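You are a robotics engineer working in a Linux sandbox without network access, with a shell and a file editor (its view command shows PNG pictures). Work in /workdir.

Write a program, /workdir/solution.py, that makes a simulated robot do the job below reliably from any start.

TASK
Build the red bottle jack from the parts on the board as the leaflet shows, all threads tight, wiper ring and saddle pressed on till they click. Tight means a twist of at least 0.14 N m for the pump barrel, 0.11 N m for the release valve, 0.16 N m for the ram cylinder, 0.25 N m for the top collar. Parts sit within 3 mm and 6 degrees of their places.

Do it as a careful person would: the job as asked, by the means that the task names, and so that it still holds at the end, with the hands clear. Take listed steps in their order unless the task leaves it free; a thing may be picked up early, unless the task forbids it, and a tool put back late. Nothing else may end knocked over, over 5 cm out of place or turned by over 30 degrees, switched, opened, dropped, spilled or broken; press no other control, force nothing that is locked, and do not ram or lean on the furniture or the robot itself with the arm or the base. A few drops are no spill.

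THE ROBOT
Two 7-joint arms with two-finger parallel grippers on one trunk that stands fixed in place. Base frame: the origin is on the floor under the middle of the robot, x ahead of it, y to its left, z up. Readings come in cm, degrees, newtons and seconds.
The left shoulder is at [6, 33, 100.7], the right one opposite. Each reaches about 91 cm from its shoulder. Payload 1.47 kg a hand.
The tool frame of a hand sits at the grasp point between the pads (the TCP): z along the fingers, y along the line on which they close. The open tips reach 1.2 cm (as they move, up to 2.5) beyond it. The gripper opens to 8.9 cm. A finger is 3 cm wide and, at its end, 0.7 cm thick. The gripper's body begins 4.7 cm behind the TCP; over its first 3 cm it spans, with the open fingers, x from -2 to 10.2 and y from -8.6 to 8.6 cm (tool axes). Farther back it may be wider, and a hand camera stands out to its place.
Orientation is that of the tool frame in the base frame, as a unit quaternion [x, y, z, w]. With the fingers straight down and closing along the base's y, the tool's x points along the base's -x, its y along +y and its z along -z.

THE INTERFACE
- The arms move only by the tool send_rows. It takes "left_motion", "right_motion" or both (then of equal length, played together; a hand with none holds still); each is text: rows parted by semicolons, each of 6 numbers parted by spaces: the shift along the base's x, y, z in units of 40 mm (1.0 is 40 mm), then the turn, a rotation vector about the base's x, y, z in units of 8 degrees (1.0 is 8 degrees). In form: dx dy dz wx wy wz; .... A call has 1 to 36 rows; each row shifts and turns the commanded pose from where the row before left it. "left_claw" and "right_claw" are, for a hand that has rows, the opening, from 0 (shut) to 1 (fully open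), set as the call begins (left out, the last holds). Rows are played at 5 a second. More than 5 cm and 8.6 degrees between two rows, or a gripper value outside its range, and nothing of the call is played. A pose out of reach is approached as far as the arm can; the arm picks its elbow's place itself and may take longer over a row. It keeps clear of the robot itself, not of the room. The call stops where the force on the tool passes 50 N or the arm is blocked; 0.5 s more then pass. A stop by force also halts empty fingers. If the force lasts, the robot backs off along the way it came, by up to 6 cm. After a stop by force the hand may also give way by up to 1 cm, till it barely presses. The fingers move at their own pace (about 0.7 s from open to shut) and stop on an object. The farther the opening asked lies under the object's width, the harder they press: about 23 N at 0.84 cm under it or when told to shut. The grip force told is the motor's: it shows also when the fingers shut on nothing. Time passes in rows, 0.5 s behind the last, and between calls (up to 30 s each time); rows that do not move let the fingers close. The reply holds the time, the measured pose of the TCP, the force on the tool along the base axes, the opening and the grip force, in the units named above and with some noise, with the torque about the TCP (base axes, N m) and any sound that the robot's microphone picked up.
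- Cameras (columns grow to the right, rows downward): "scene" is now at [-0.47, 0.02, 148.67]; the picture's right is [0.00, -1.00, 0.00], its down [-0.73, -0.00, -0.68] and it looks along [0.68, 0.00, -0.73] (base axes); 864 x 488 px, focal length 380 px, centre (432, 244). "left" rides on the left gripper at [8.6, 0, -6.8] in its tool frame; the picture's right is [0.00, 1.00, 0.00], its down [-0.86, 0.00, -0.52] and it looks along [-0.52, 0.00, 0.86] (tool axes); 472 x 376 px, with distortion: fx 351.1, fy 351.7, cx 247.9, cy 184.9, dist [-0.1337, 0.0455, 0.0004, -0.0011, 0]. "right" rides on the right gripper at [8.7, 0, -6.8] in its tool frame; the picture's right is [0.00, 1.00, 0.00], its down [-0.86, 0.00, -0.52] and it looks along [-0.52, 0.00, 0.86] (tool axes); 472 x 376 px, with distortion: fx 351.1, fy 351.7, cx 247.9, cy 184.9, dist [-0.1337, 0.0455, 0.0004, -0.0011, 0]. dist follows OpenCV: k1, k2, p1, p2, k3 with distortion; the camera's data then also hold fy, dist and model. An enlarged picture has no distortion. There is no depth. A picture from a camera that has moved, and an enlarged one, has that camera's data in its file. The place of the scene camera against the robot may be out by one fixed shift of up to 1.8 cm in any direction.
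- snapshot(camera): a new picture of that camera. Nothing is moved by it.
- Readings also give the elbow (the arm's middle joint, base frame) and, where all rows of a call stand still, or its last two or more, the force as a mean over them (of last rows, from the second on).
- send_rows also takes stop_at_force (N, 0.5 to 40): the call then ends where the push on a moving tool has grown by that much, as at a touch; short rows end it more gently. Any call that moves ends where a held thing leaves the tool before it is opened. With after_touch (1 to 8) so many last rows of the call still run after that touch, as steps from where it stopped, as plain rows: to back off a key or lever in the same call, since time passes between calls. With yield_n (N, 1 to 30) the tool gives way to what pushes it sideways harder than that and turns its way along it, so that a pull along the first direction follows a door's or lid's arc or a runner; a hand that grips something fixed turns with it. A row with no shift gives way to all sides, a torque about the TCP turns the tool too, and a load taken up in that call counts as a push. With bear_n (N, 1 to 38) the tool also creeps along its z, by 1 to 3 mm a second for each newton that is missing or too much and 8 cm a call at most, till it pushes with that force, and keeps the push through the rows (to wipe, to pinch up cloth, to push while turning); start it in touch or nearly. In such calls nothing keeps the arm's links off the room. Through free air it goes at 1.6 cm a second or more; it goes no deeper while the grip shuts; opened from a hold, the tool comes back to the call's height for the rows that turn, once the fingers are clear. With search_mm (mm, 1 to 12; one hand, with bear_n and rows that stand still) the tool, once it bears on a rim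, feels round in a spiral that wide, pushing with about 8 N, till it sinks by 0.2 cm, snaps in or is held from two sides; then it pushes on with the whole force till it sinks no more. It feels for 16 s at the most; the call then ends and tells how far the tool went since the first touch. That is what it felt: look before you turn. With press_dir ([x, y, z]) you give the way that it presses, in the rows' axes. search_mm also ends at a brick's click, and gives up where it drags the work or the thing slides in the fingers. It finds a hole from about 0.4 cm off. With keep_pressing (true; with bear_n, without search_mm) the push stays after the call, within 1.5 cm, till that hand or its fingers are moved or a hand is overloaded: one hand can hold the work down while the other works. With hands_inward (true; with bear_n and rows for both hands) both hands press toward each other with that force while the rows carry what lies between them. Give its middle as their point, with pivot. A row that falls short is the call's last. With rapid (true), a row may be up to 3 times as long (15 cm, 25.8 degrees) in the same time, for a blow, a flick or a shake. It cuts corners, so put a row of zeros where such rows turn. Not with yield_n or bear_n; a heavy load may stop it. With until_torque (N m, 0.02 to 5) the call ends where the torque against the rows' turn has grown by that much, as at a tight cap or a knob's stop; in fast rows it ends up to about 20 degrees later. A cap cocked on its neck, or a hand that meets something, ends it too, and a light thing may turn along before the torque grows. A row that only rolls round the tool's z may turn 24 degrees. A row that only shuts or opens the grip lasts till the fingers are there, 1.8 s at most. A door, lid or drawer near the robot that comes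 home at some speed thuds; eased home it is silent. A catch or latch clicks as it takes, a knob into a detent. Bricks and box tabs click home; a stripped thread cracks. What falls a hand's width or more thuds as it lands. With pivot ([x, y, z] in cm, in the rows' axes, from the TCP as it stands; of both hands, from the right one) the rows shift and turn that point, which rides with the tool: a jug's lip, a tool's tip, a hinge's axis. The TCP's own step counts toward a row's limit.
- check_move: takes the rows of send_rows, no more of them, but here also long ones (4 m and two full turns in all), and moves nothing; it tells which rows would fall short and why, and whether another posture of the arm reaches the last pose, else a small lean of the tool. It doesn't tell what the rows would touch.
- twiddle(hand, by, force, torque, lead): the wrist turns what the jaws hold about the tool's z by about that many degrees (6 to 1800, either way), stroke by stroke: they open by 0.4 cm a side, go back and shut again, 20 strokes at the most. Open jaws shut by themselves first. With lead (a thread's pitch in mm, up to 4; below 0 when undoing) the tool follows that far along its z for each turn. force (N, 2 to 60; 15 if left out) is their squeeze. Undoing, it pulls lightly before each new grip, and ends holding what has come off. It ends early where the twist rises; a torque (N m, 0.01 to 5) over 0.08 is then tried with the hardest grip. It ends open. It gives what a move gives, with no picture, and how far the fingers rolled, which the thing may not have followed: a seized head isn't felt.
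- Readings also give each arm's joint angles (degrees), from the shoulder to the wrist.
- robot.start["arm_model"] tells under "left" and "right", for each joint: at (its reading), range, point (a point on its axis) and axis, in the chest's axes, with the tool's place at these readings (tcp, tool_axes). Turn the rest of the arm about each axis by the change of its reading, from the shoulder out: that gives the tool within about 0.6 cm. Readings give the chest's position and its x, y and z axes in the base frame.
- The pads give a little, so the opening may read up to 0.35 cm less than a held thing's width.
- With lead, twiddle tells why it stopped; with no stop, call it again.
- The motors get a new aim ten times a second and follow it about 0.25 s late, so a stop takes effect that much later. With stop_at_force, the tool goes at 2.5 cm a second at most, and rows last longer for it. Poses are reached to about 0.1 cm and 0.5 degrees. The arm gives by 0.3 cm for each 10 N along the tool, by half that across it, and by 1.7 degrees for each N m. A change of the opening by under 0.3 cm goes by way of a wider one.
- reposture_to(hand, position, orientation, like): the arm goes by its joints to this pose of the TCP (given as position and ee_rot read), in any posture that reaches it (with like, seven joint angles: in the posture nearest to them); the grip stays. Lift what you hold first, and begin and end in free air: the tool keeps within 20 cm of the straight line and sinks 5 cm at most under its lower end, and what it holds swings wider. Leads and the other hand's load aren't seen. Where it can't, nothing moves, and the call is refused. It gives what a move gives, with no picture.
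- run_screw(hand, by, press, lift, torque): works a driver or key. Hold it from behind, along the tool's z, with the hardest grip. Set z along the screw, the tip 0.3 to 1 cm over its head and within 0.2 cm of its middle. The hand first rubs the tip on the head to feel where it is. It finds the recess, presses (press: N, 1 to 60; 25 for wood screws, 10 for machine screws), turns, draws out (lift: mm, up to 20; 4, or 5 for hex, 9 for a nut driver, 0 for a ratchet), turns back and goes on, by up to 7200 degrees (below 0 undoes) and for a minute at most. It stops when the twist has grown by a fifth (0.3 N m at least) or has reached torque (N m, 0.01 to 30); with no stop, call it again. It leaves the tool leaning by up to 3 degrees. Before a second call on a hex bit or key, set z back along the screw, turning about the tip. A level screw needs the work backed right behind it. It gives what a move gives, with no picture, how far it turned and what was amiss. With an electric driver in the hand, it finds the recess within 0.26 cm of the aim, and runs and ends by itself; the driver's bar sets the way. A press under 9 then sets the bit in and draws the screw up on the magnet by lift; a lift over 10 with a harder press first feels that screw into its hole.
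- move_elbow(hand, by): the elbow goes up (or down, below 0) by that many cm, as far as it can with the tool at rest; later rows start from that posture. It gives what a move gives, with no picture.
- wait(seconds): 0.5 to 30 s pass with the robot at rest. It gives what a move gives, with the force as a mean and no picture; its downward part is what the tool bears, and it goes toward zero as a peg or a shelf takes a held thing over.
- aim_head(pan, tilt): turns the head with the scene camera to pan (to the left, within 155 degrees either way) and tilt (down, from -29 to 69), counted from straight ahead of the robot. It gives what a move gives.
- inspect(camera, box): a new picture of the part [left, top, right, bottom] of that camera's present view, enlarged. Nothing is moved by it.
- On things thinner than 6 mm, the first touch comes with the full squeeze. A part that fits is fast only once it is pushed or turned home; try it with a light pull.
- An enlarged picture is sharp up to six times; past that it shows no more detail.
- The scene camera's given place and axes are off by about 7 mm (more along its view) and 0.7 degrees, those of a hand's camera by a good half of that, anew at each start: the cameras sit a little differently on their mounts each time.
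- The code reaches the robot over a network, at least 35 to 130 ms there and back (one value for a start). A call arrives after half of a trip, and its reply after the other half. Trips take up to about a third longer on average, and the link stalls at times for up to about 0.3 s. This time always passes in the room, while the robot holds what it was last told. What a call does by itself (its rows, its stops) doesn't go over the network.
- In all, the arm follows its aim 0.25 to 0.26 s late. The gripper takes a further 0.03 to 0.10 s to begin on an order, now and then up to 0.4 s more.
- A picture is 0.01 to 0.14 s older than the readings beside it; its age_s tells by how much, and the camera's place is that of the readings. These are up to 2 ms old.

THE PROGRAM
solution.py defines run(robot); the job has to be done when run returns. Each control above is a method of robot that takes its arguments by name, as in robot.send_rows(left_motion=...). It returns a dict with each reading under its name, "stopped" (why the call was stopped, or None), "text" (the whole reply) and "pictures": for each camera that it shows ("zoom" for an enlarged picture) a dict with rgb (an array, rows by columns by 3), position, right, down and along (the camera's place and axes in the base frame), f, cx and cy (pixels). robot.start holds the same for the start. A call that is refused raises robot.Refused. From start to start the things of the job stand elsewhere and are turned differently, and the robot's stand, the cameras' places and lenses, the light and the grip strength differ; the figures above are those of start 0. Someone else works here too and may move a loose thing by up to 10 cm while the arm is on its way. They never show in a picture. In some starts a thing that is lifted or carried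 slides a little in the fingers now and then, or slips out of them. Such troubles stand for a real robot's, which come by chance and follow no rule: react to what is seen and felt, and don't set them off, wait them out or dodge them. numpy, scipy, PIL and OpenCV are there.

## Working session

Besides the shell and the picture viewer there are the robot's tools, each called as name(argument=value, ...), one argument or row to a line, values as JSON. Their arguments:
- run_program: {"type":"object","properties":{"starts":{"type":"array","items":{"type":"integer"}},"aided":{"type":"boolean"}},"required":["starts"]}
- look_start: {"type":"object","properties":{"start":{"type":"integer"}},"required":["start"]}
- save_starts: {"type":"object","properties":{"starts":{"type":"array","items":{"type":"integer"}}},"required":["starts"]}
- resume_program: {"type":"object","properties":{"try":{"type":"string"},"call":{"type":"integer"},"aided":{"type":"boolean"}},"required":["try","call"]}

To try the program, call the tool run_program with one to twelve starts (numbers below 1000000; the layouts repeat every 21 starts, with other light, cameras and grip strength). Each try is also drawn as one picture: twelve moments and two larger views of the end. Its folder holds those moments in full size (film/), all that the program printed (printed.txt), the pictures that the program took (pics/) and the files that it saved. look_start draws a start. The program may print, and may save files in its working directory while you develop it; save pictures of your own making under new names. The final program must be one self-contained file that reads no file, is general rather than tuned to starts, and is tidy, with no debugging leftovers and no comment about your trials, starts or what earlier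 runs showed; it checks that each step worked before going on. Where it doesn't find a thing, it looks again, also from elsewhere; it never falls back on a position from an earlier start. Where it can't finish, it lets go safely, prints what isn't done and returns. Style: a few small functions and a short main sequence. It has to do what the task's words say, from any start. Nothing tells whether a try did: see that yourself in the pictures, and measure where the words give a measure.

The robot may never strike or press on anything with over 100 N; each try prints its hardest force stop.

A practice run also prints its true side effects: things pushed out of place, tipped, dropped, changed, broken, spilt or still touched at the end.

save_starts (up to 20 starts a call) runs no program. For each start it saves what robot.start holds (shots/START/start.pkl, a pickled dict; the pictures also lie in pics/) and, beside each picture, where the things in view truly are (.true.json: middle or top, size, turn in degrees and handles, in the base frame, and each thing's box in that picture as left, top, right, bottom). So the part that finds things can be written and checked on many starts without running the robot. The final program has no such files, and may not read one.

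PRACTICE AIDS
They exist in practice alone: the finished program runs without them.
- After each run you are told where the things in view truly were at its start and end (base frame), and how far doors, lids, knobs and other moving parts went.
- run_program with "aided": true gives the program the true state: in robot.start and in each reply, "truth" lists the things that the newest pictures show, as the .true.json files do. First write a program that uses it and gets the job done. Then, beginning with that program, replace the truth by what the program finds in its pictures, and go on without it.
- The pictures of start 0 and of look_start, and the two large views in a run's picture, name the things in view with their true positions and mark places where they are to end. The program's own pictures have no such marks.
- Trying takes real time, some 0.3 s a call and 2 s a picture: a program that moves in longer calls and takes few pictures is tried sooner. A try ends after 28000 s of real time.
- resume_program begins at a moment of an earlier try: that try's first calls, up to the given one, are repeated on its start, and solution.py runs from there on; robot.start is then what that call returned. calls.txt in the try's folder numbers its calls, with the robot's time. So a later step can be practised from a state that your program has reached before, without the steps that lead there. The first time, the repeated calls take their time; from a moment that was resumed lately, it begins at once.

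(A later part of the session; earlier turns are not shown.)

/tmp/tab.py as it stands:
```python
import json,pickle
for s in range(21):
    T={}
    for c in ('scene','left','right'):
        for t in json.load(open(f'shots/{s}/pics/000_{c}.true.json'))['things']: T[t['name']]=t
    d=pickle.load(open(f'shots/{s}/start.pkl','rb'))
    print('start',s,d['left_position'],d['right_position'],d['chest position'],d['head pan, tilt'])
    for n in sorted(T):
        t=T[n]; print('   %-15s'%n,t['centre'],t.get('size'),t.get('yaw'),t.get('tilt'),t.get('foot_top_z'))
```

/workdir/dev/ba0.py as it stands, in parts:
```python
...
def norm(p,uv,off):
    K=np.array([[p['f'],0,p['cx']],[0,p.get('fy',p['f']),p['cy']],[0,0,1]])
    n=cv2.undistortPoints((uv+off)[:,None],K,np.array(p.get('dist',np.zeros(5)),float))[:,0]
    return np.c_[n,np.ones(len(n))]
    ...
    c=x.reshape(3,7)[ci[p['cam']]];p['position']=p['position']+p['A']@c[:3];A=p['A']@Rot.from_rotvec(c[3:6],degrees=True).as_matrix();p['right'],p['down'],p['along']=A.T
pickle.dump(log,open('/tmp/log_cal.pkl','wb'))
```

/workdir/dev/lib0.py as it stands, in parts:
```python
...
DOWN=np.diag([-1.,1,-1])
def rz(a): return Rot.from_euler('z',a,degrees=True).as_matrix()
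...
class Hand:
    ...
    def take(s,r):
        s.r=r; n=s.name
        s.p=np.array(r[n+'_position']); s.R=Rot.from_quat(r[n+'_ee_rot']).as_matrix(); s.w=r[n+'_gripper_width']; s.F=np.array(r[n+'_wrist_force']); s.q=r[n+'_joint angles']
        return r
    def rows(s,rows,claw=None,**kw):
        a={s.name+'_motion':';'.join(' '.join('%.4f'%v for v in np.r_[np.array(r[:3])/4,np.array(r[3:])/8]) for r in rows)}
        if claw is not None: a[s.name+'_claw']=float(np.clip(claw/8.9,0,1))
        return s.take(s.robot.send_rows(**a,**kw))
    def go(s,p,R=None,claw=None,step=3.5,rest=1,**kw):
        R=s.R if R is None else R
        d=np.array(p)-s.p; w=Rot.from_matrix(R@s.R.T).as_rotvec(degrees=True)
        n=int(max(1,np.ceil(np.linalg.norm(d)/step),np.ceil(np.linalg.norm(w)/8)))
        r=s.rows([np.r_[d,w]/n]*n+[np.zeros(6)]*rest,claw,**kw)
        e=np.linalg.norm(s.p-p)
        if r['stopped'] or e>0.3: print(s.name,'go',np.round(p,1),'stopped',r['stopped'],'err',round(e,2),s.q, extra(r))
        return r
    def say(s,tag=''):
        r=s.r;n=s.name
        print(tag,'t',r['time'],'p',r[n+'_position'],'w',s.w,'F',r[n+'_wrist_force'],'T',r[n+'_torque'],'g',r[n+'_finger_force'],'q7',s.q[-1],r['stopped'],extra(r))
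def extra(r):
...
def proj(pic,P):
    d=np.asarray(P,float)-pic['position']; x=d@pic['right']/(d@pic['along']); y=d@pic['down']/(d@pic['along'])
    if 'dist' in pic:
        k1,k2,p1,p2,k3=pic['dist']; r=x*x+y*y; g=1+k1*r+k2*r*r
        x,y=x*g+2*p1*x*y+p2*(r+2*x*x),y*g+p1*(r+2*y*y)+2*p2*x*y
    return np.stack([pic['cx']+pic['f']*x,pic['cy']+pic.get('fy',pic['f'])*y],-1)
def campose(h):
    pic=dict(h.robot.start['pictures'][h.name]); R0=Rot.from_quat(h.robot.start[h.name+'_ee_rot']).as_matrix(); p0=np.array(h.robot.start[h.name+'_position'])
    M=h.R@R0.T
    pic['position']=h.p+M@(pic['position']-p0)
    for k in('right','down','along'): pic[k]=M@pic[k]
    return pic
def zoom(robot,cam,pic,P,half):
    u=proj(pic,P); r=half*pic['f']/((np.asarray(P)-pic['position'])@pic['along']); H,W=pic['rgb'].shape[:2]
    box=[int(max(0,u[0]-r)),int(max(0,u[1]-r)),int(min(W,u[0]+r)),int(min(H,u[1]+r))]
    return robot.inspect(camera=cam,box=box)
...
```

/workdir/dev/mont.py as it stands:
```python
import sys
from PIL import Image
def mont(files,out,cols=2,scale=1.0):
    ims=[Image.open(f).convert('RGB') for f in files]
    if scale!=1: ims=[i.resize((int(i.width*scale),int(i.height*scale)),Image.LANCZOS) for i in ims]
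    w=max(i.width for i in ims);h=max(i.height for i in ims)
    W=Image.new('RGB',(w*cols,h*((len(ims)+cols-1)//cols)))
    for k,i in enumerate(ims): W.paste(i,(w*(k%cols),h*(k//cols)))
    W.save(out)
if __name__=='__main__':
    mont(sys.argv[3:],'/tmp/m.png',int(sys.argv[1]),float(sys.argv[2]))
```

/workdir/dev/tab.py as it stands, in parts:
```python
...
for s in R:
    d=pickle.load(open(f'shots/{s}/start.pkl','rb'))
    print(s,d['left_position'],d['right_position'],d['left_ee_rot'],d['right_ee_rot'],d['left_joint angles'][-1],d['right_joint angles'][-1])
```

```bash
cd /workdir; cat > dev/meas.py <<'E'
import json,glob,numpy as np,cv2,pickle,sys
sys.path.insert(0,'dev')
from lib0 import *
from PIL import Image
CAL={'left':[-0.242,0.291,0.463,-0.412,0.177,-0.14],'right':[0.451,0.052,-0.477,-0.355,-0.076,-0.286],'scene':[1.201,1.251,0.795,0.138,0.284,-0.247]}
def load(f,cam):
    p={k:np.array(v) if isinstance(v,list) else v for k,v in json.load(open(f[:-4]+'.json')).items()};p['rgb']=np.array(Image.open(f).convert('RGB'))
    A=np.c_[p['right'],p['down'],p['along']];c=np.array(CAL[cam]);p['position']=p['position']+A@c[:3];p['right'],p['down'],p['along']=(A@Rot.from_rotvec(c[3:],degrees=True).as_matrix()).T
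    return p
def plane(p,O,U,V,ur,vr,s,grid=.5):
    u=np.arange(ur[0],ur[1],1/s);v=np.arange(vr[1],vr[0],-1/s)
    P=np.array(O)+u[None,:,None]*np.array(U)+v[:,None,None]*np.array(V)
    q=(proj(p,P)-.5).astype('f4');im=cv2.remap(p['rgb'],q[...,0],q[...,1],cv2.INTER_CUBIC);g=im.copy()
    for a in np.arange(np.ceil(ur[0]/grid)*grid,ur[1],grid):
        x=int(round((a-ur[0])*s));g[:,min(x,g.shape[1]-1)]=(0,255,255) if a%(2*grid)==0 else (0,255,0)
        if a%(2*grid)==0: cv2.putText(im,'%g'%a,(x,12),0,.45,(255,255,255),2)
    for a in np.arange(np.ceil(vr[0]/grid)*grid,vr[1],grid):
        y=int(round((vr[1]-a)*s));g[min(y,g.shape[0]-1)]=(0,255,255) if a%(2*grid)==0 else (0,255,0)
        if a%(2*grid)==0: cv2.putText(im,'%g'%a,(0,y),0,.45,(255,255,255),2)
    return (im*.7+g*.3).astype('u1')
def prof(p,foot,r,h,s):
    d=np.array(foot)-p['position'];U=np.array([d[1],-d[0],0]);U/=np.linalg.norm(U)
    return plane(p,foot,U,[0,0,1],(-r,r),(-1,h+1),s)
def row(ims):
    H=max(i.shape[0] for i in ims);return np.hstack([np.pad(i,((0,H-i.shape[0]),(0,4),(0,0))) for i in ims])
def col(ims):
    W=max(i.shape[1] for i in ims);return np.vstack([np.pad(i,((0,4),(0,W-i.shape[1]),(0,0))) for i in ims])
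if __name__=='__main__':
    fs=sorted(glob.glob('runs/004_start0/pics/*zoom.png'));Z=[load(f,'left' if i<6 else 'right' if i<10 else 'scene') for i,f in enumerate(fs)]
    a=row([prof(Z[1],[57.1,28.4,87.4],3,9.6,50),prof(Z[2],[53.8,16.1,87.4],2,11.2,50),prof(Z[7],[58,-8.8,87.4],2.2,14.2,42),prof(Z[8],[42,-12.8,86],1.5,5.4,90),prof(Z[3],[48.5,16.2,87.4],2,4.1,90),prof(Z[9],[52.9,-23.5,87.4],3,3,90)])
    log=pickle.load(open('/tmp/log_cal.pkl','rb'))
    b=row([plane(log[-3],[57,4,88.6],[0,-1,0],[1,0,0],(-30,0),(-15,8),30,1),plane(log[-2],[57,4,88.6],[0,-1,0],[1,0,0],(0,30),(-15,8),30,1)])
    Image.fromarray(col([a,b])).save('/tmp/m.png')
    # circle hough in (r,z) for the base features
    zs=[p for p in log if p['f']>800 and p['cam']!='scene']+[Z[5],Z[11]]
    def edge(p):
        if 'g' not in p:
            f=cv2.GaussianBlur(p['rgb'].astype('f4'),(0,0),.7);p['g']=(cv2.Sobel(f,-1,1,0)/8,cv2.Sobel(f,-1,0,1)/8)
        return p['g']
    t=np.linspace(0,2*np.pi,90,endpoint=False)
    def score(ps,x,y,z,r):
        s=0
        for p in ps:
            q=proj(p,np.c_[x+r*np.cos(t),y+r*np.sin(t),z+0*t])-.5;d=np.roll(q,1,0)-np.roll(q,-1,0);d/=np.linalg.norm(d,axis=1)[:,None];q=q.astype('f4')[None]
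            gx,gy=[cv2.remap(g,q[...,0],q[...,1],cv2.INTER_CUBIC)[0] for g in edge(p)]
            s+=np.sqrt(np.linalg.norm(gx*d[:,1:]-gy*d[:,:1],axis=1)).mean()
        return s/len(ps)
    from scipy.optimize import minimize
    from scipy.ndimage import maximum_filter
    for name,c,rr,zz in(('ring',(57,4),(1.2,2.7),(89,91.5)),('boss',(57,-1.2),(.5,1.7),(88.5,91.5)),('hole',(57,9.2),(.3,.9),(88.5,90.5))):
        rs=np.arange(*rr,.025);zv=np.arange(*zz,.05);S=np.array([[score(zs,*c,z,r) for r in rs] for z in zv]);pk=np.argwhere(S==maximum_filter(S,5));pk=sorted(pk,key=lambda k:-S[tuple(k)])[:6]
        for i,j in pk:
            x0=np.array([*c,zv[i],rs[j]]);m=minimize(lambda v:-score(zs,*v),x0,method='Nelder-Mead',options=dict(initial_simplex=np.vstack([x0,x0+np.eye(4)*.02])));print(name,np.round(m.x-[57,4,87.4,0],3),round(-m.fun,2))
E
python3 dev/meas.py
```

```text
ring [-0.038 -0.014  3.216  1.556] 4.9
ring [3.000e-03 9.000e-03 3.326e+00 2.280e+00] 4.36
ring [-0.05  -0.02   3.237  2.348] 4.48
ring [-0.089 -0.102  2.062  2.38 ] 3.08
ring [ 0.    -0.053  1.757  2.226] 2.86
ring [ 0.021 -0.025  1.85   1.698] 2.79
boss [-0.029 -5.23   3.395  0.846] 5.25
boss [-0.019 -5.207  3.433  1.275] 3.9
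boss [ 0.056 -5.236  3.009  1.064] 2.95
boss [-0.007 -5.185  3.16   1.008] 2.84
boss [-0.074 -5.318  2.082  1.336] 2.93
boss [-0.067 -5.052  2.931  0.865] 3.2
hole [-0.049  5.218  2.     0.552] 5.27
hole [-0.445  4.827  1.998  0.   ] 4.35
hole [-0.162  4.958  3.051 -0.   ] 2.89
hole [0.028 5.128 3.137 0.98 ] 1.24
```

View /tmp/m.png

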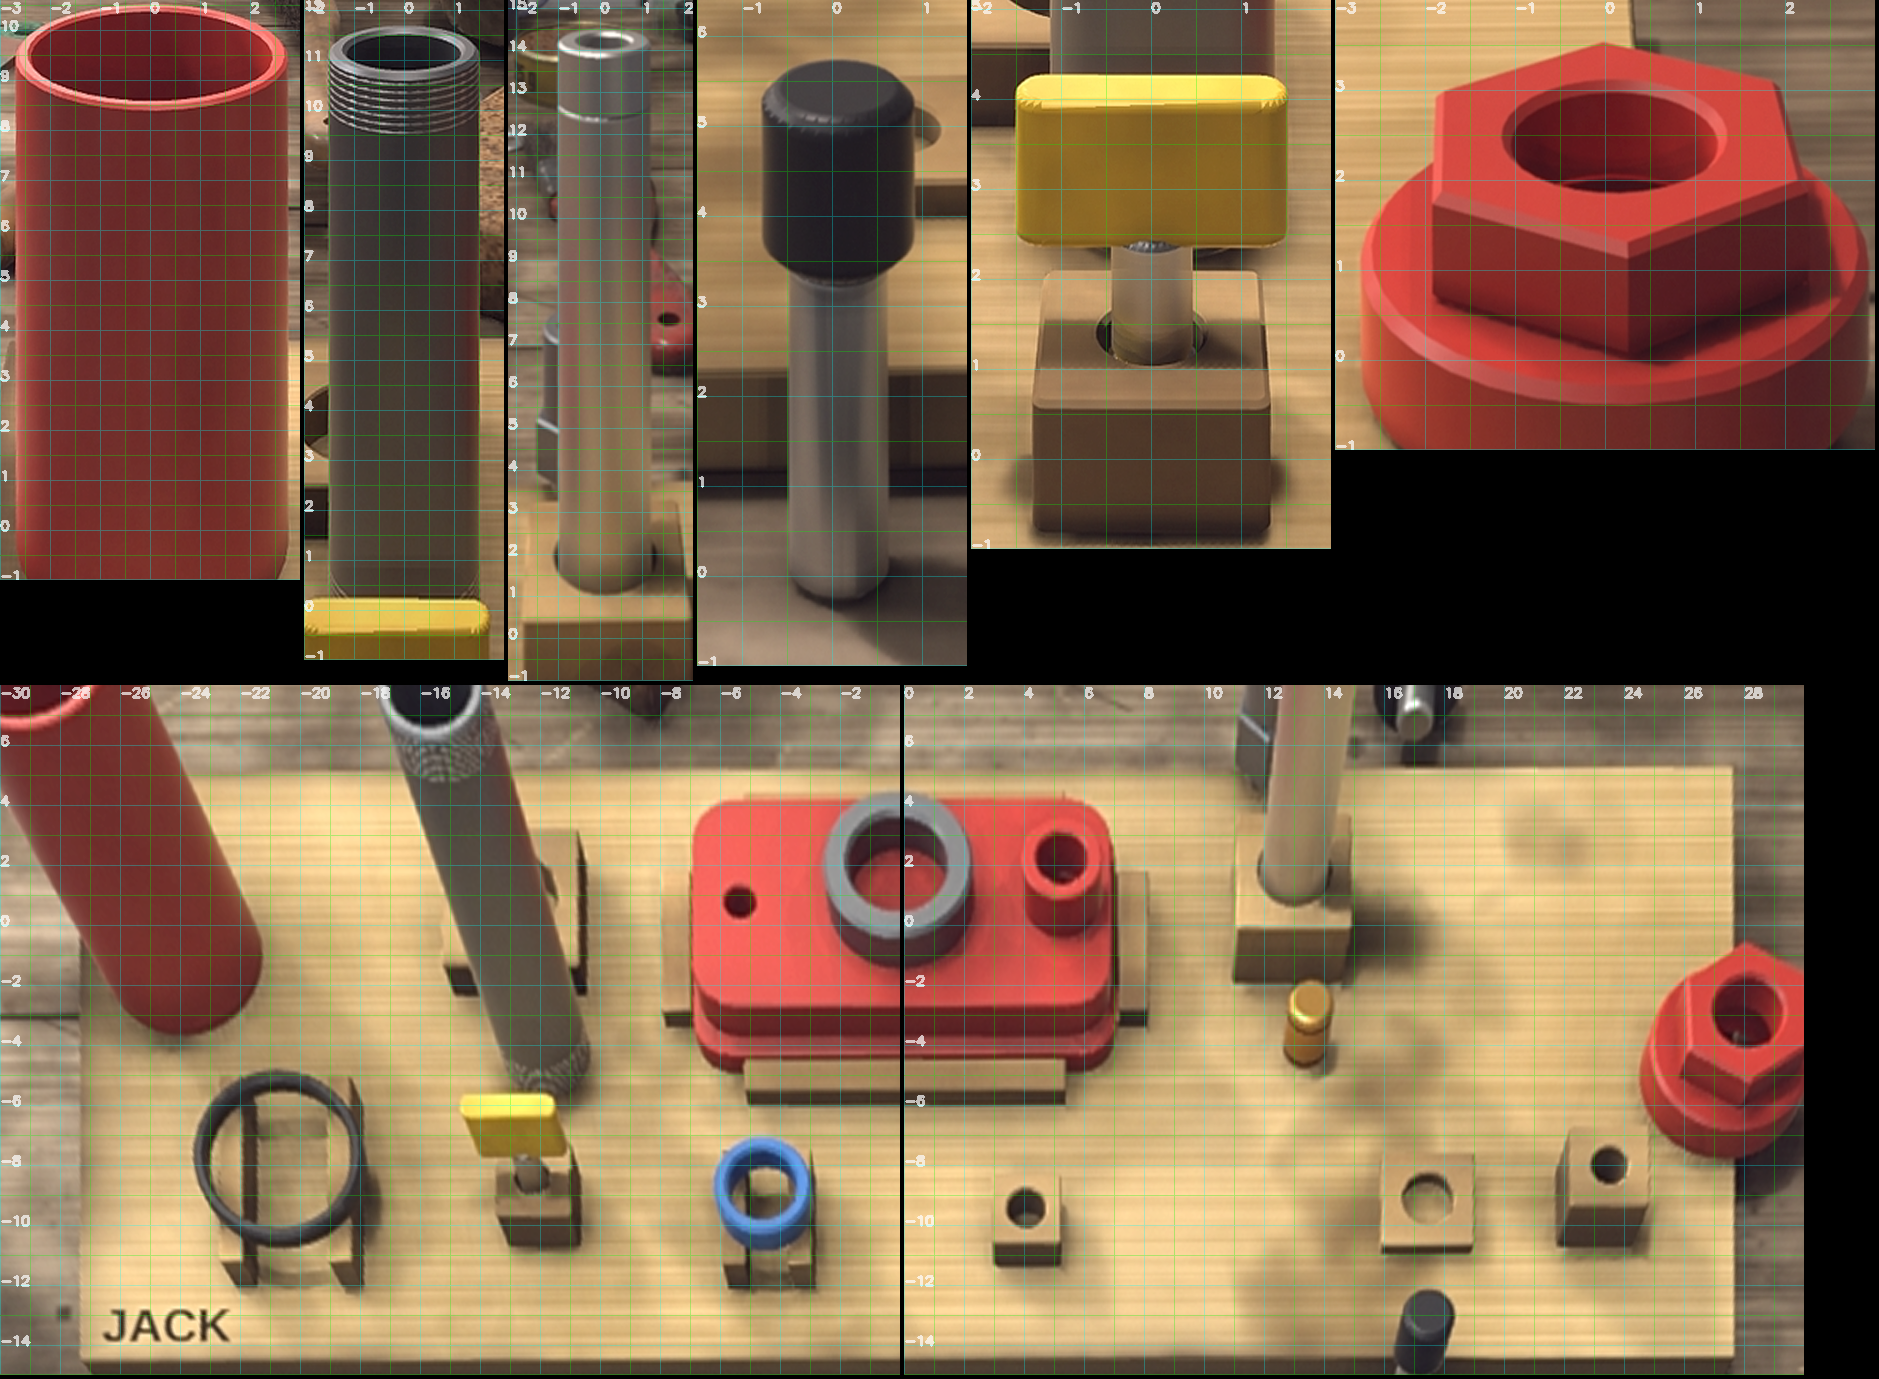

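```bash
cd /workdir
python3 - <<'E'
import pickle,json,sys,numpy as np,cv2
sys.path.insert(0,'dev')
from meas import *
B={0:(57,4),1:(62,-1),2:(62,9),3:(67,-11),4:(67,-11),5:(57,4),6:(67,-1),7:(62,9),8:(62,-6),9:(67,4),10:(62,4),11:(57,-1),12:(67,4),13:(62,4),14:(62,-11),15:(62,4),16:(67,-11),17:(62,-1),18:(48.1,53.8),19:(67,4),20:(67,9)}
ims=[]
for s in range(6,21):
    p=pickle.load(open(f'shots/{s}/start.pkl','rb'))['pictures']['scene'];u=proj(p,[*B[s],88]).astype(int)
    im=np.pad(p['rgb'],((200,200),(400,400),(0,0)))[u[1]+200-130:u[1]+200+110,u[0]+400-350:u[0]+400+250].copy();cv2.putText(im,str(s),(5,230),0,1,(0,255,0),2);ims.append(im)
Image.fromarray(col([row(ims[i:i+3]) for i in range(0,15,3)])).save('/tmp/m.png')
E
```

```text
(no output)
```

View /tmp/m.png

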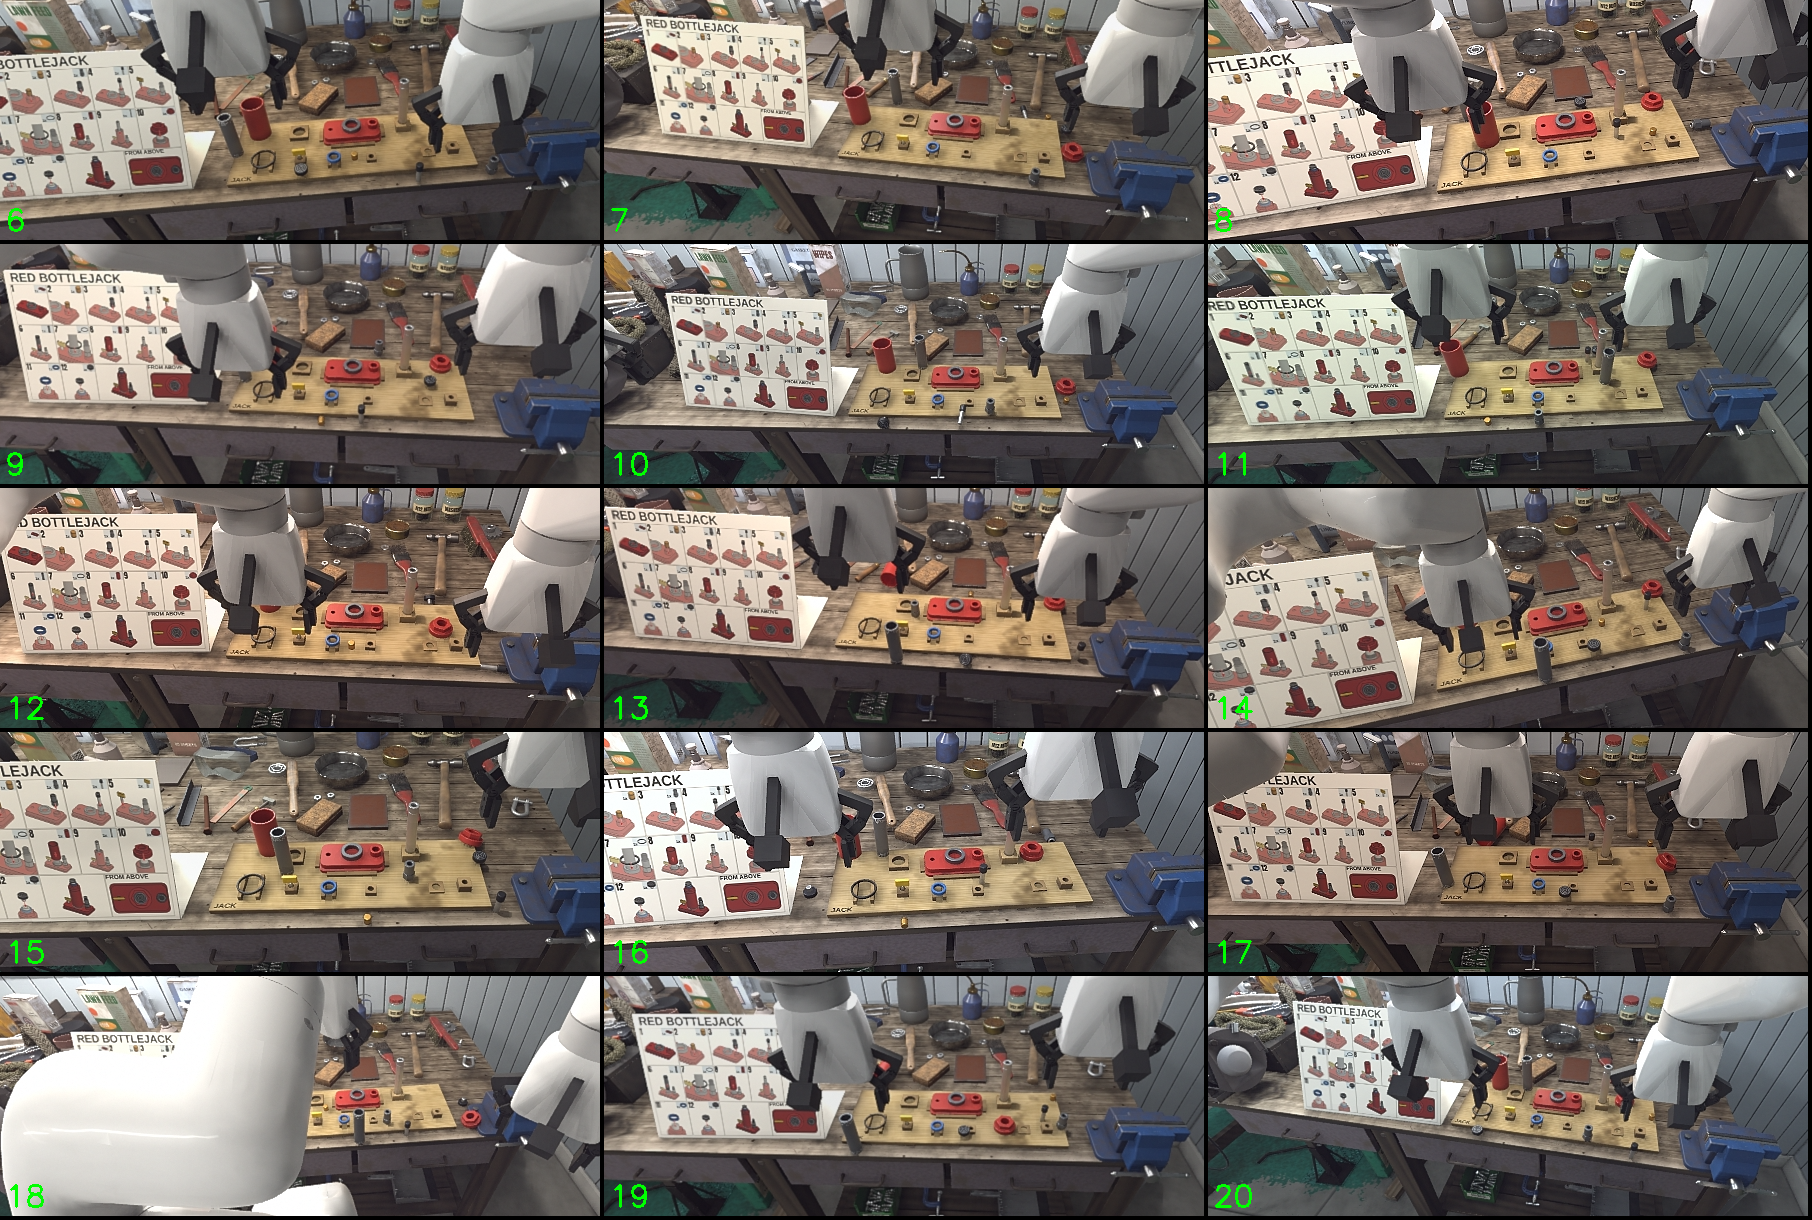

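```bash
cd /workdir; cat > dev/lib1.py <<'E'
def tip(w): return 1.2+np.sqrt(5.5**2-(3.5465-(8.89-w)/2)**2)-4.2039
def truth(robot,name,cam='scene'):
    r=robot.snapshot(camera=cam)
    for t in r['truth']:
        if t['name']==name: print('   TRUE',name,t['centre'],t['yaw'],t['tilt'],t['foot_top_z']); return t
    print('   TRUE none',name)
Z=np.zeros(6)
def goyaw(h,p,yaw,**kw):
    n=int(np.ceil(abs(yaw-h.yaw)/150))or 1; p0=h.p.copy();y0=h.yaw
    for k in range(1,n+1): h.go(p0+(np.array(p)-p0)*k/n,rz(y0+(yaw-y0)*k/n)@DOWN,rest=2,**kw)
    h.yaw=yaw
def pick(h,t,yaw,w,depth,safe,off=0):
    R=rz(yaw)@DOWN
    p=np.r_[t['centre'][:2],t['foot_top_z'][1]-depth+tip(w)]+R[:,0]*off
    h.go([*h.p[:2],max(safe,h.p[2])])
    goyaw(h,[*p[:2],safe],yaw,claw=w+1.2); h.go(p+[0,0,3],R,rest=2); h.go(p,R,rest=2,stop_at_force=8);h.say('at '+t['name'])
    h.rows([Z]*3,claw=0);h.say('shut')
    h.go([*p[:2],safe],R,rest=3);h.say('lifted')
    return p[2]-t['foot_top_z'][0]
def put(h,xy,z,drop,yaw,safe,off=0,sink=3,f=6):
    R=rz(yaw)@DOWN; p=np.r_[xy,z+drop]+R[:,0]*off
    goyaw(h,[*p[:2],safe],yaw); h.go(p+[0,0,.5],R,rest=2); h.go(p+[0,0,.4],R,rest=2);h.say('over')
    h.go(p-[0,0,sink],R,step=.2,stop_at_force=f,rest=0);h.say('down foot %.2f'%(h.p[2]-drop-87.4))
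    h.rows([Z]*3);h.say('  rest foot %.2f'%(h.p[2]-drop-87.4))
def leave(h,w,name,safe):
    h.rows([Z]*3,claw=w+1);h.go([*h.p[:2],safe],rest=1);truth(h.robot,name,h.name)
def twid(h,drop,name,**kw):
    h.take(h.robot.twiddle(hand=h.name,**kw));h.say('twiddle foot %.2f'%(h.p[2]-drop-87.4));truth(h.robot,name,h.name)
E
cat dev/lib0.py dev/lib1.py - > solution.py <<'E'
def run(robot):
    T={t['name']:t for t in robot.start['truth']}
    L,Rr=Hand(robot,'left'),Hand(robot,'right');L.yaw=Rr.yaw=0
    B=np.array([57,-1.]);t0=time.time()
    Rr.go([25,-45,125])
    d=pick(L,T['check valve'],0,1.5,.8,102,.5); put(L,B+[0,-5.2],90.8,d,90-90,102,.5,sink=.9); leave(L,1.5,'check valve',102)
    d=pick(L,T['pump barrel'],0,2.0,1.8,104); put(L,B+[0,-5.2],90.8,d,0,104)
    truth(robot,'pump barrel','left')
    for k in range(2):
        L.rows([[0,0,-.002,0,0,-6]]*3+[Z]*3); L.say('turn'); 
    L.yaw=-36
    leave(L,2,'pump barrel',104)
    d=pick(L,T['release valve'],90,.6,1.4,102); put(L,B+[0,5.2],89.4,d,180,102)
    truth(robot,'release valve','left')
    twid(L,d,'release valve',by=360,lead=1.0,torque=.15)
    twid(L,d,'release valve',by=1800,lead=1.0,torque=.15)
    print(time.time()-t0)
E
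```

```text
(no output)
```

run_program(
  starts=[11],
  aided=true,
)

```text
start 11: the program ran to its end; ended at 166 s after 48 calls; force stops 0; side effects: none; picture: runs/006_start11/film.png
truly, at the start (base frame, cm): check valve middle [42.0, 16.0, 86.9], turned 2.0 degrees; pump plunger middle [61.7, -10.9, 90.1], turned -23.0 degrees; tank seal middle [49.0, 19.5, 88.9], turned -90.0 degrees; oil tank middle [59.7, 26.0, 92.2], turned 81.0 degrees; ram middle [58.0, -13.8, 94.5], turned -90.0 degrees; pump barrel middle [41.6, 3.2, 88.3], turned 121.0 degrees; release valve middle [48.5, 11.2, 89.4], turned -90.0 degrees; ram cylinder middle [53.6, -15.0, 93.0], turned 16.0 degrees; top collar middle [60.6, -28.6, 88.6], turned -108.0 degrees; wiper ring middle [47.7, 3.5, 89.0], turned -90.0 degrees; saddle middle [66.4, -14.3, 87.1], turned 169.0 degrees; vice jaw middle [40.7, -43.5, 93.0], slid to 0.0 (shut 0.0, open 8.0); jack board middle [53.5, -1.0, 87.7], turned -90.0 degrees; vice screw bar middle [33.3, -43.5, 90.6], turned to 0.0 degrees (shut 0.0, open 200.0); jack base middle [57.0, -1.0, 89.1], turned -90.0 degrees
truly, at the end (base frame, cm): pump plunger middle [61.7, -10.9, 90.1], turned -23.0 degrees; tank seal middle [49.0, 19.5, 88.9], turned -90.0 degrees; oil tank middle [59.7, 26.0, 92.2], turned 81.0 degrees; ram middle [58.0, -13.8, 94.5], turned -90.0 degrees; pump barrel middle [57.1, -6.2, 92.9], turned 86.0 degrees; release valve middle [57.1, 4.2, 90.6], turned -30.0 degrees; ram cylinder middle [53.6, -15.0, 93.0], turned 16.0 degrees; top collar middle [60.6, -28.6, 88.6], turned -108.0 degrees; wiper ring middle [47.7, 3.5, 89.0], turned -90.0 degrees; saddle middle [66.4, -14.3, 87.1],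 turned 169.0 degrees; jack base middle [57.1, -1.0, 89.1], turned -90.0 degrees; jack board middle [53.5, -1.0, 87.7], turned -90.0 degrees; sanding block middle [72.5, 7.5, 87.5], turned -32.0 degrees; steel base plate middle [76.0, -4.5, 86.5], turned -90.0 degrees; nut middle [82.0, 9.0, 86.5], turned -90.0 degrees; nut middle [83.0, 5.5, 86.5], turned -70.0 degrees
truly, parts that move: vice jaw slides from 0 (shut) to 80 (open) mm: 0 at the start, 0 to 0 on the way, 0 at the end; vice screw bar turns from 0 (shut) to 200 (open) degrees: 0 at the start, 0 to 0 on the way, 0 at the end; tool drawer slides from 0 (shut) to 320 (open) mm: 0 at the start, 0 to 0 on the way, 0 at the end; rag drawer slides from 0 (shut) to 320 (open) mm: 0 at the start, 0 to 0 on the way, 0 at the end
ine, as far along as the tool got"]
  rest foot 3.33 t 41.4 p [56.96, -6.16, 96.03] w 2.07 F [0.2, 0.1, -0.2] T [-0.04, -0.01, -0.03] g 27.6 q7 -147.6 None []
   TRUE pump barrel [57.1, -6.2, 93.0] 122.0 0 [90.7, 95.3]
turn t 43.2 p [56.96, -6.14, 96.02] w 2.07 F [-0.1, 2.8, 1.1] T [-0.06, 0.0, 0.01] g 27.9 q7 -164.7 None []
turn t 45.0 p [56.98, -6.12, 96.01] w 2.07 F [0.1, 2.6, -1.6] T [0.18, -0.01, -0.01] g 28.2 q7 -175.2 None []
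   TRUE pump barrel [57.1, -6.2, 92.9] 86.0 0 [90.6, 95.2]
at release valve t 56.4 p [48.58, 11.18, 92.66] w 1.77 F [0.7, -0.2, 0.4] T [-0.02, 0.01, 0.04] g 0.0 q7 -62.7 None []
shut t 57.9 p [48.58, 11.18, 92.66] w 0.71 F [-0.8, -0.3, 0.5] T [-0.02, 0.01, 0.0] g 27.7 q7 -62.7 None []
lifted t 59.7 p [48.49, 11.3, 101.99] w 0.71 F [0.7, -0.5, 0.3] T [-0.01, -0.03, 0.02] g 28.1 q7 -63.3 None []
left go [57.   4.2 95.1] stopped None err 0.31 [35.6, 22.9, -7.3, 89.5, 2.8, 67.9, 27.8] []
over t 65.8 p [57.07, 4.24, 94.97] w 0.71 F [-0.6, 0.2, -0.3] T [0.01, 0.0, 0.0] g 27.9 q7 27.2 None []
left go [57.   4.2 91.6] stopped stopped in row 6 (left hand): the force on the tool changed by as much as was asked; the commanded pose now lies on the row's line, as far along as the tool got err 2.9 [35.1, 23.6, -7.1, 89.7, 3.3, 66.9, 27.2] ["stopped in row 6 (left hand): the force on the tool changed by as much as was asked; the commanded pose now lies on the row's line, as far along as the tool got"]
down foot 1.90 t 67.4 p [57.08, 4.23, 94.46] w 0.71 F [0.4, -1.1, 0.0] T [0.02, 0.04, -0.01] g 27.3 q7 27.2 stopped in row 6 (left hand): the force on the tool changed by as much as was asked; the commanded pose now lies on the row's line, as far along as the tool got ["stopped in row 6 (left hand): the force on the tool changed by as much as was asked; the commanded pose now lies on the row's line, as far along as the tool got"]
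  rest foot 1.94 t 68.6 p [57.08, 4.22, 94.5] w 0.71 F [-1.2, 0.0, -1.1] T [0.0, 0.02, -0.01] g 27.9 q7 27.1 None []
   TRUE release valve [57.1, 4.2, 91.3] 0.0 0 [89.2, 93.4]
twiddle foot 1.94 t 102.3 p [57.18, 4.19, 94.5] w 3.28 F [0.0, 0.2, -0.4] T [0.02, 0.01, -0.01] g 0.1 q7 -142.2 None ['fingers rolled: 360.0', 'strokes: 5']
   TRUE release valve [57.1, 4.2, 90.6] 0.0 0 [88.6, 92.7]
twiddle foot 1.62 t 165.5 p [57.06, 4.23, 94.18] w 1.28 F [1.0, -0.9, 0.3] T [-0.01, 0.01, 0.03] g 0.1 q7 -169.1 None ['fingers rolled: 930.0', 'strokes: 6']
   TRUE release valve [57.1, 4.2, 90.6] -30.0 0 [88.6, 92.7]
162.38583111763
```

```bash
cd /workdir; d=$(ls -d runs/* | tail -1); sed 's/stopped in row[^"]*tool got/STOP/g' $d/printed.txt | cut -c1-220 | head -18; python3 dev/mont.py 4 1 $(ls $d/pics/*left.png | tail -6)
```

```text
left go [ 41.5  16.  102. ] stopped None err 0.36 [49.3, -17.5, -20.9, 124.2, -6.6, 72.5, -148.7] []
at check valve t 9.3 p [41.44, 16.15, 89.41] w 2.65 F [-0.5, 0.3, -0.1] T [0.01, -0.01, -0.03] g 0.1 q7 -150.7 None []
shut t 10.7 p [41.44, 16.15, 89.42] w 1.53 F [-0.8, -0.5, 0.3] T [-0.03, -0.05, -0.03] g 27.9 q7 -150.7 None []
lifted t 12.6 p [41.34, 15.88, 101.95] w 1.53 F [-0.2, -0.4, -0.1] T [0.01, 0.02, -0.01] g 28.3 q7 -148.8 None []
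over t 17.9 p [56.58, -6.22, 94.74] w 1.53 F [0.7, 1.3, 0.3] T [0.0, 0.01, 0.02] g 27.4 q7 -147.3 None []
left go [56.5 -6.2 93.4] stopped STOP err 0.7 [48.1, 36.6, -15.7, 71.2, 9.9, 73.5, -147.4] ["STOP"]
down foot 3.20 t 19.7 p [56.58, -6.19, 94.09] w 1.53 F [-1.8, 0.7, 1.5] T [0.03, 0.07, -0.02] g 27.3 q7 -147.4 STOP ["STOP"]
  rest foot 3.30 t 20.8 p [56.68, -6.22, 94.19] w 1.53 F [-1.7, 0.8, 2.1] T [0.05, 0.09, -0.02] g 28.1 q7 -147.2 None []
   TRUE check valve [57.1, -6.2, 89.1] 1.0 0 [88.2, 90.0]
at pump barrel t 30.3 p [41.49, 3.25, 91.36] w 3.19 F [1.0, 0.5, 0.3] T [-0.02, 0.0, 0.01] g 0.1 q7 -140.3 None []
shut t 31.7 p [41.49, 3.25, 91.37] w 2.07 F [0.2, -0.3, 0.0] T [0.03, 0.03, -0.04] g 27.9 q7 -140.3 None []
lifted t 33.6 p [41.54, 3.18, 104.14] w 2.07 F [-0.9, 0.0, -0.7] T [0.04, 0.02, 0.01] g 28.1 q7 -139.8 None []
left go [ 57.   -6.2 104. ] stopped None err 0.3 [44.7, 41.3, -15.1, 46.9, 9.9, 92.6, -146.3] []
over t 38.5 p [56.96, -6.21, 96.52] w 2.07 F [0.4, 0.2, -0.2] T [0.0, -0.01, -0.02] g 27.6 q7 -146.8 None []
left go [57.  -6.2 93.1] stopped STOP err 2.94 [48.1, 37.4, -16.7, 66.9, 10.2, 77.2, -147.6] ["STOP"]
down foot 3.33 t 40.3 p [56.96, -6.16, 96.03] w 2.07 F [-1.1, -0.5, 0.5] T [-0.05, 0.06, -0.01] g 28.5 q7 -147.6 STOP ["STOP"]
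  rest foot 3.33 t 41.4 p [56.96, -6.16, 96.03] w 2.07 F [0.2, 0.1, -0.2] T [-0.04, -0.01, -0.03] g 27.6 q7 -147.6 None []
   TRUE pump barrel [57.1, -6.2, 93.0] 122.0 0 [90.7, 95.3]
```

View /tmp/m.png

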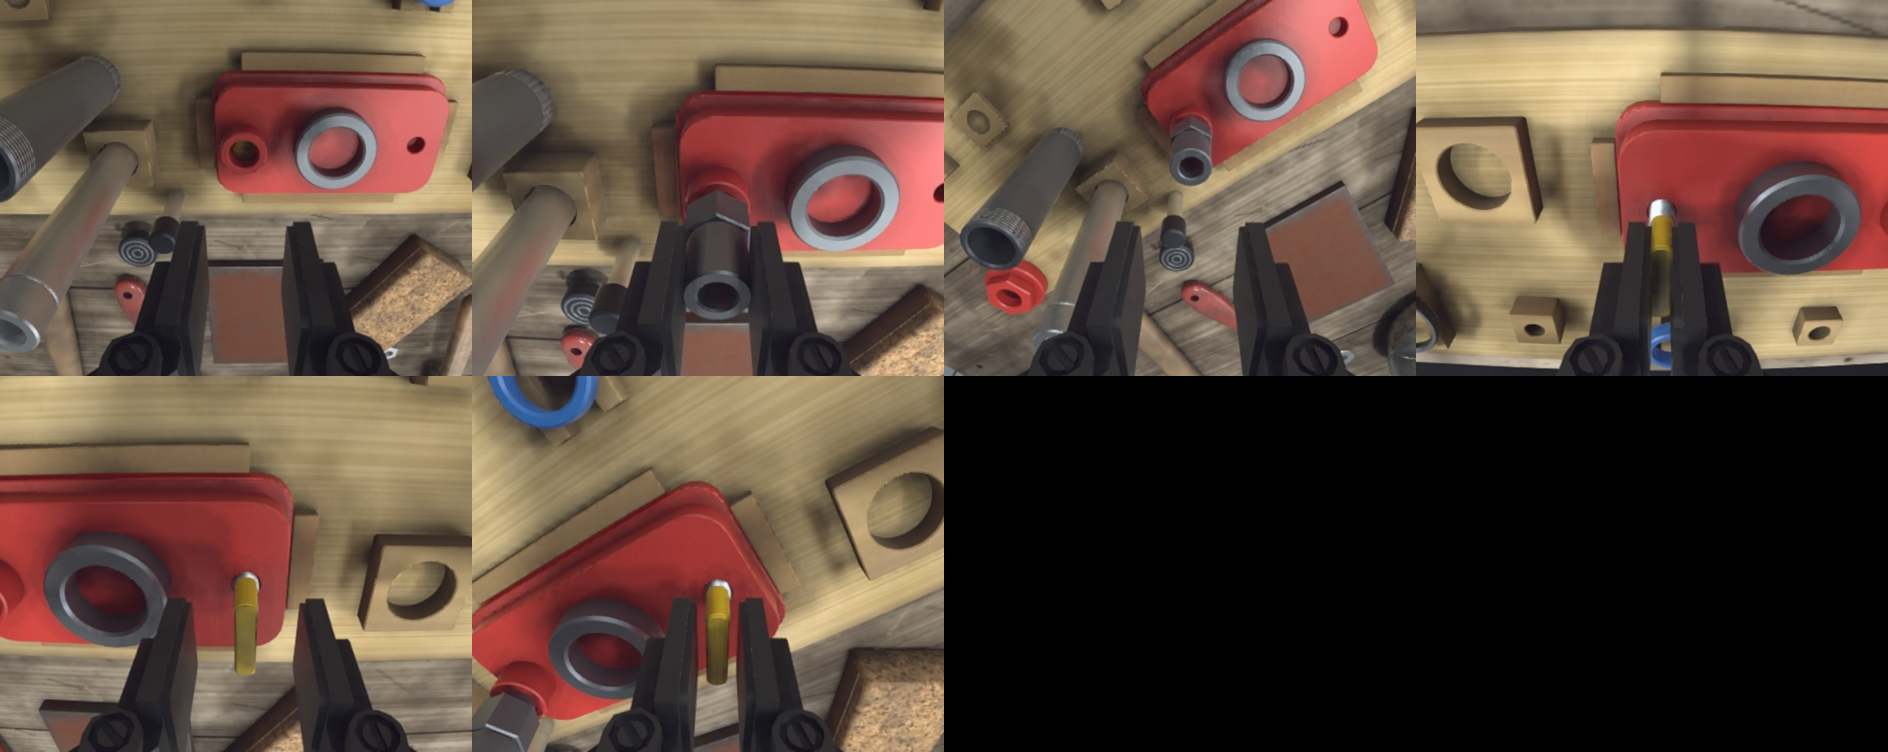

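```bash
cd /workdir; sed -i "s/r\['stopped'\],extra(r))/[e[:230] for e in extra(r)])/; s/if r\['stopped'\] or e>0.3: print/if e>0.5 and not kw: print/" dev/lib0.py; cat dev/lib0.py dev/lib1.py - > solution.py <<'E'
def run(robot):
    L,Rr=Hand(robot,'left'),Hand(robot,'right');t0=time.time()
    c=Rr.p.copy()
    for d in ([20,0,-8],[0,5,0],[0,0,-3],[.1,0,0],[-.05,.05,0],[0,-.05,0],[-10,-5,8]):
        n=int(np.ceil(np.linalg.norm(d)/3));c+=d
        Rr.rows([np.r_[d,0,0,0]/n]*n);e=[np.round(Rr.p-c,2)]
        for k in range(3): Rr.rows([Z]);e.append(np.round(Rr.p-c,2))
        print(d,*e,Rr.r['right_ee_rot'])
    print(time.time()-t0)
    d=94.18-88.6
    def back(h,a):
        h.rows([[0,0,2.5,0,0,0],Z],claw=1.8); h.rows([[0,0,0,0,0,a/9]]*9+[Z]); h.rows([[0,0,-1.25,0,0,0]]*2+[Z]); h.rows([Z],claw=0);h.say('regrip')
    for k in range(7):
        back(L,180)
        L.rows([[0,0,0,0,0,-7.5]]*24,bear_n=6,until_torque=.15);L.say('stroke foot %.2f'%(L.p[2]-d-87.4));truth(robot,'release valve','left')
        if L.r['stopped']: break
    for k in range(4):
        L.rows([Z]*5);L.say('hold')
        L.rows([[0,0,0,0,0,-1]]+[Z]*4);L.say('more')
    truth(robot,'release valve','left')
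    print(time.time()-t0)
E
```

```text
(no output)
```

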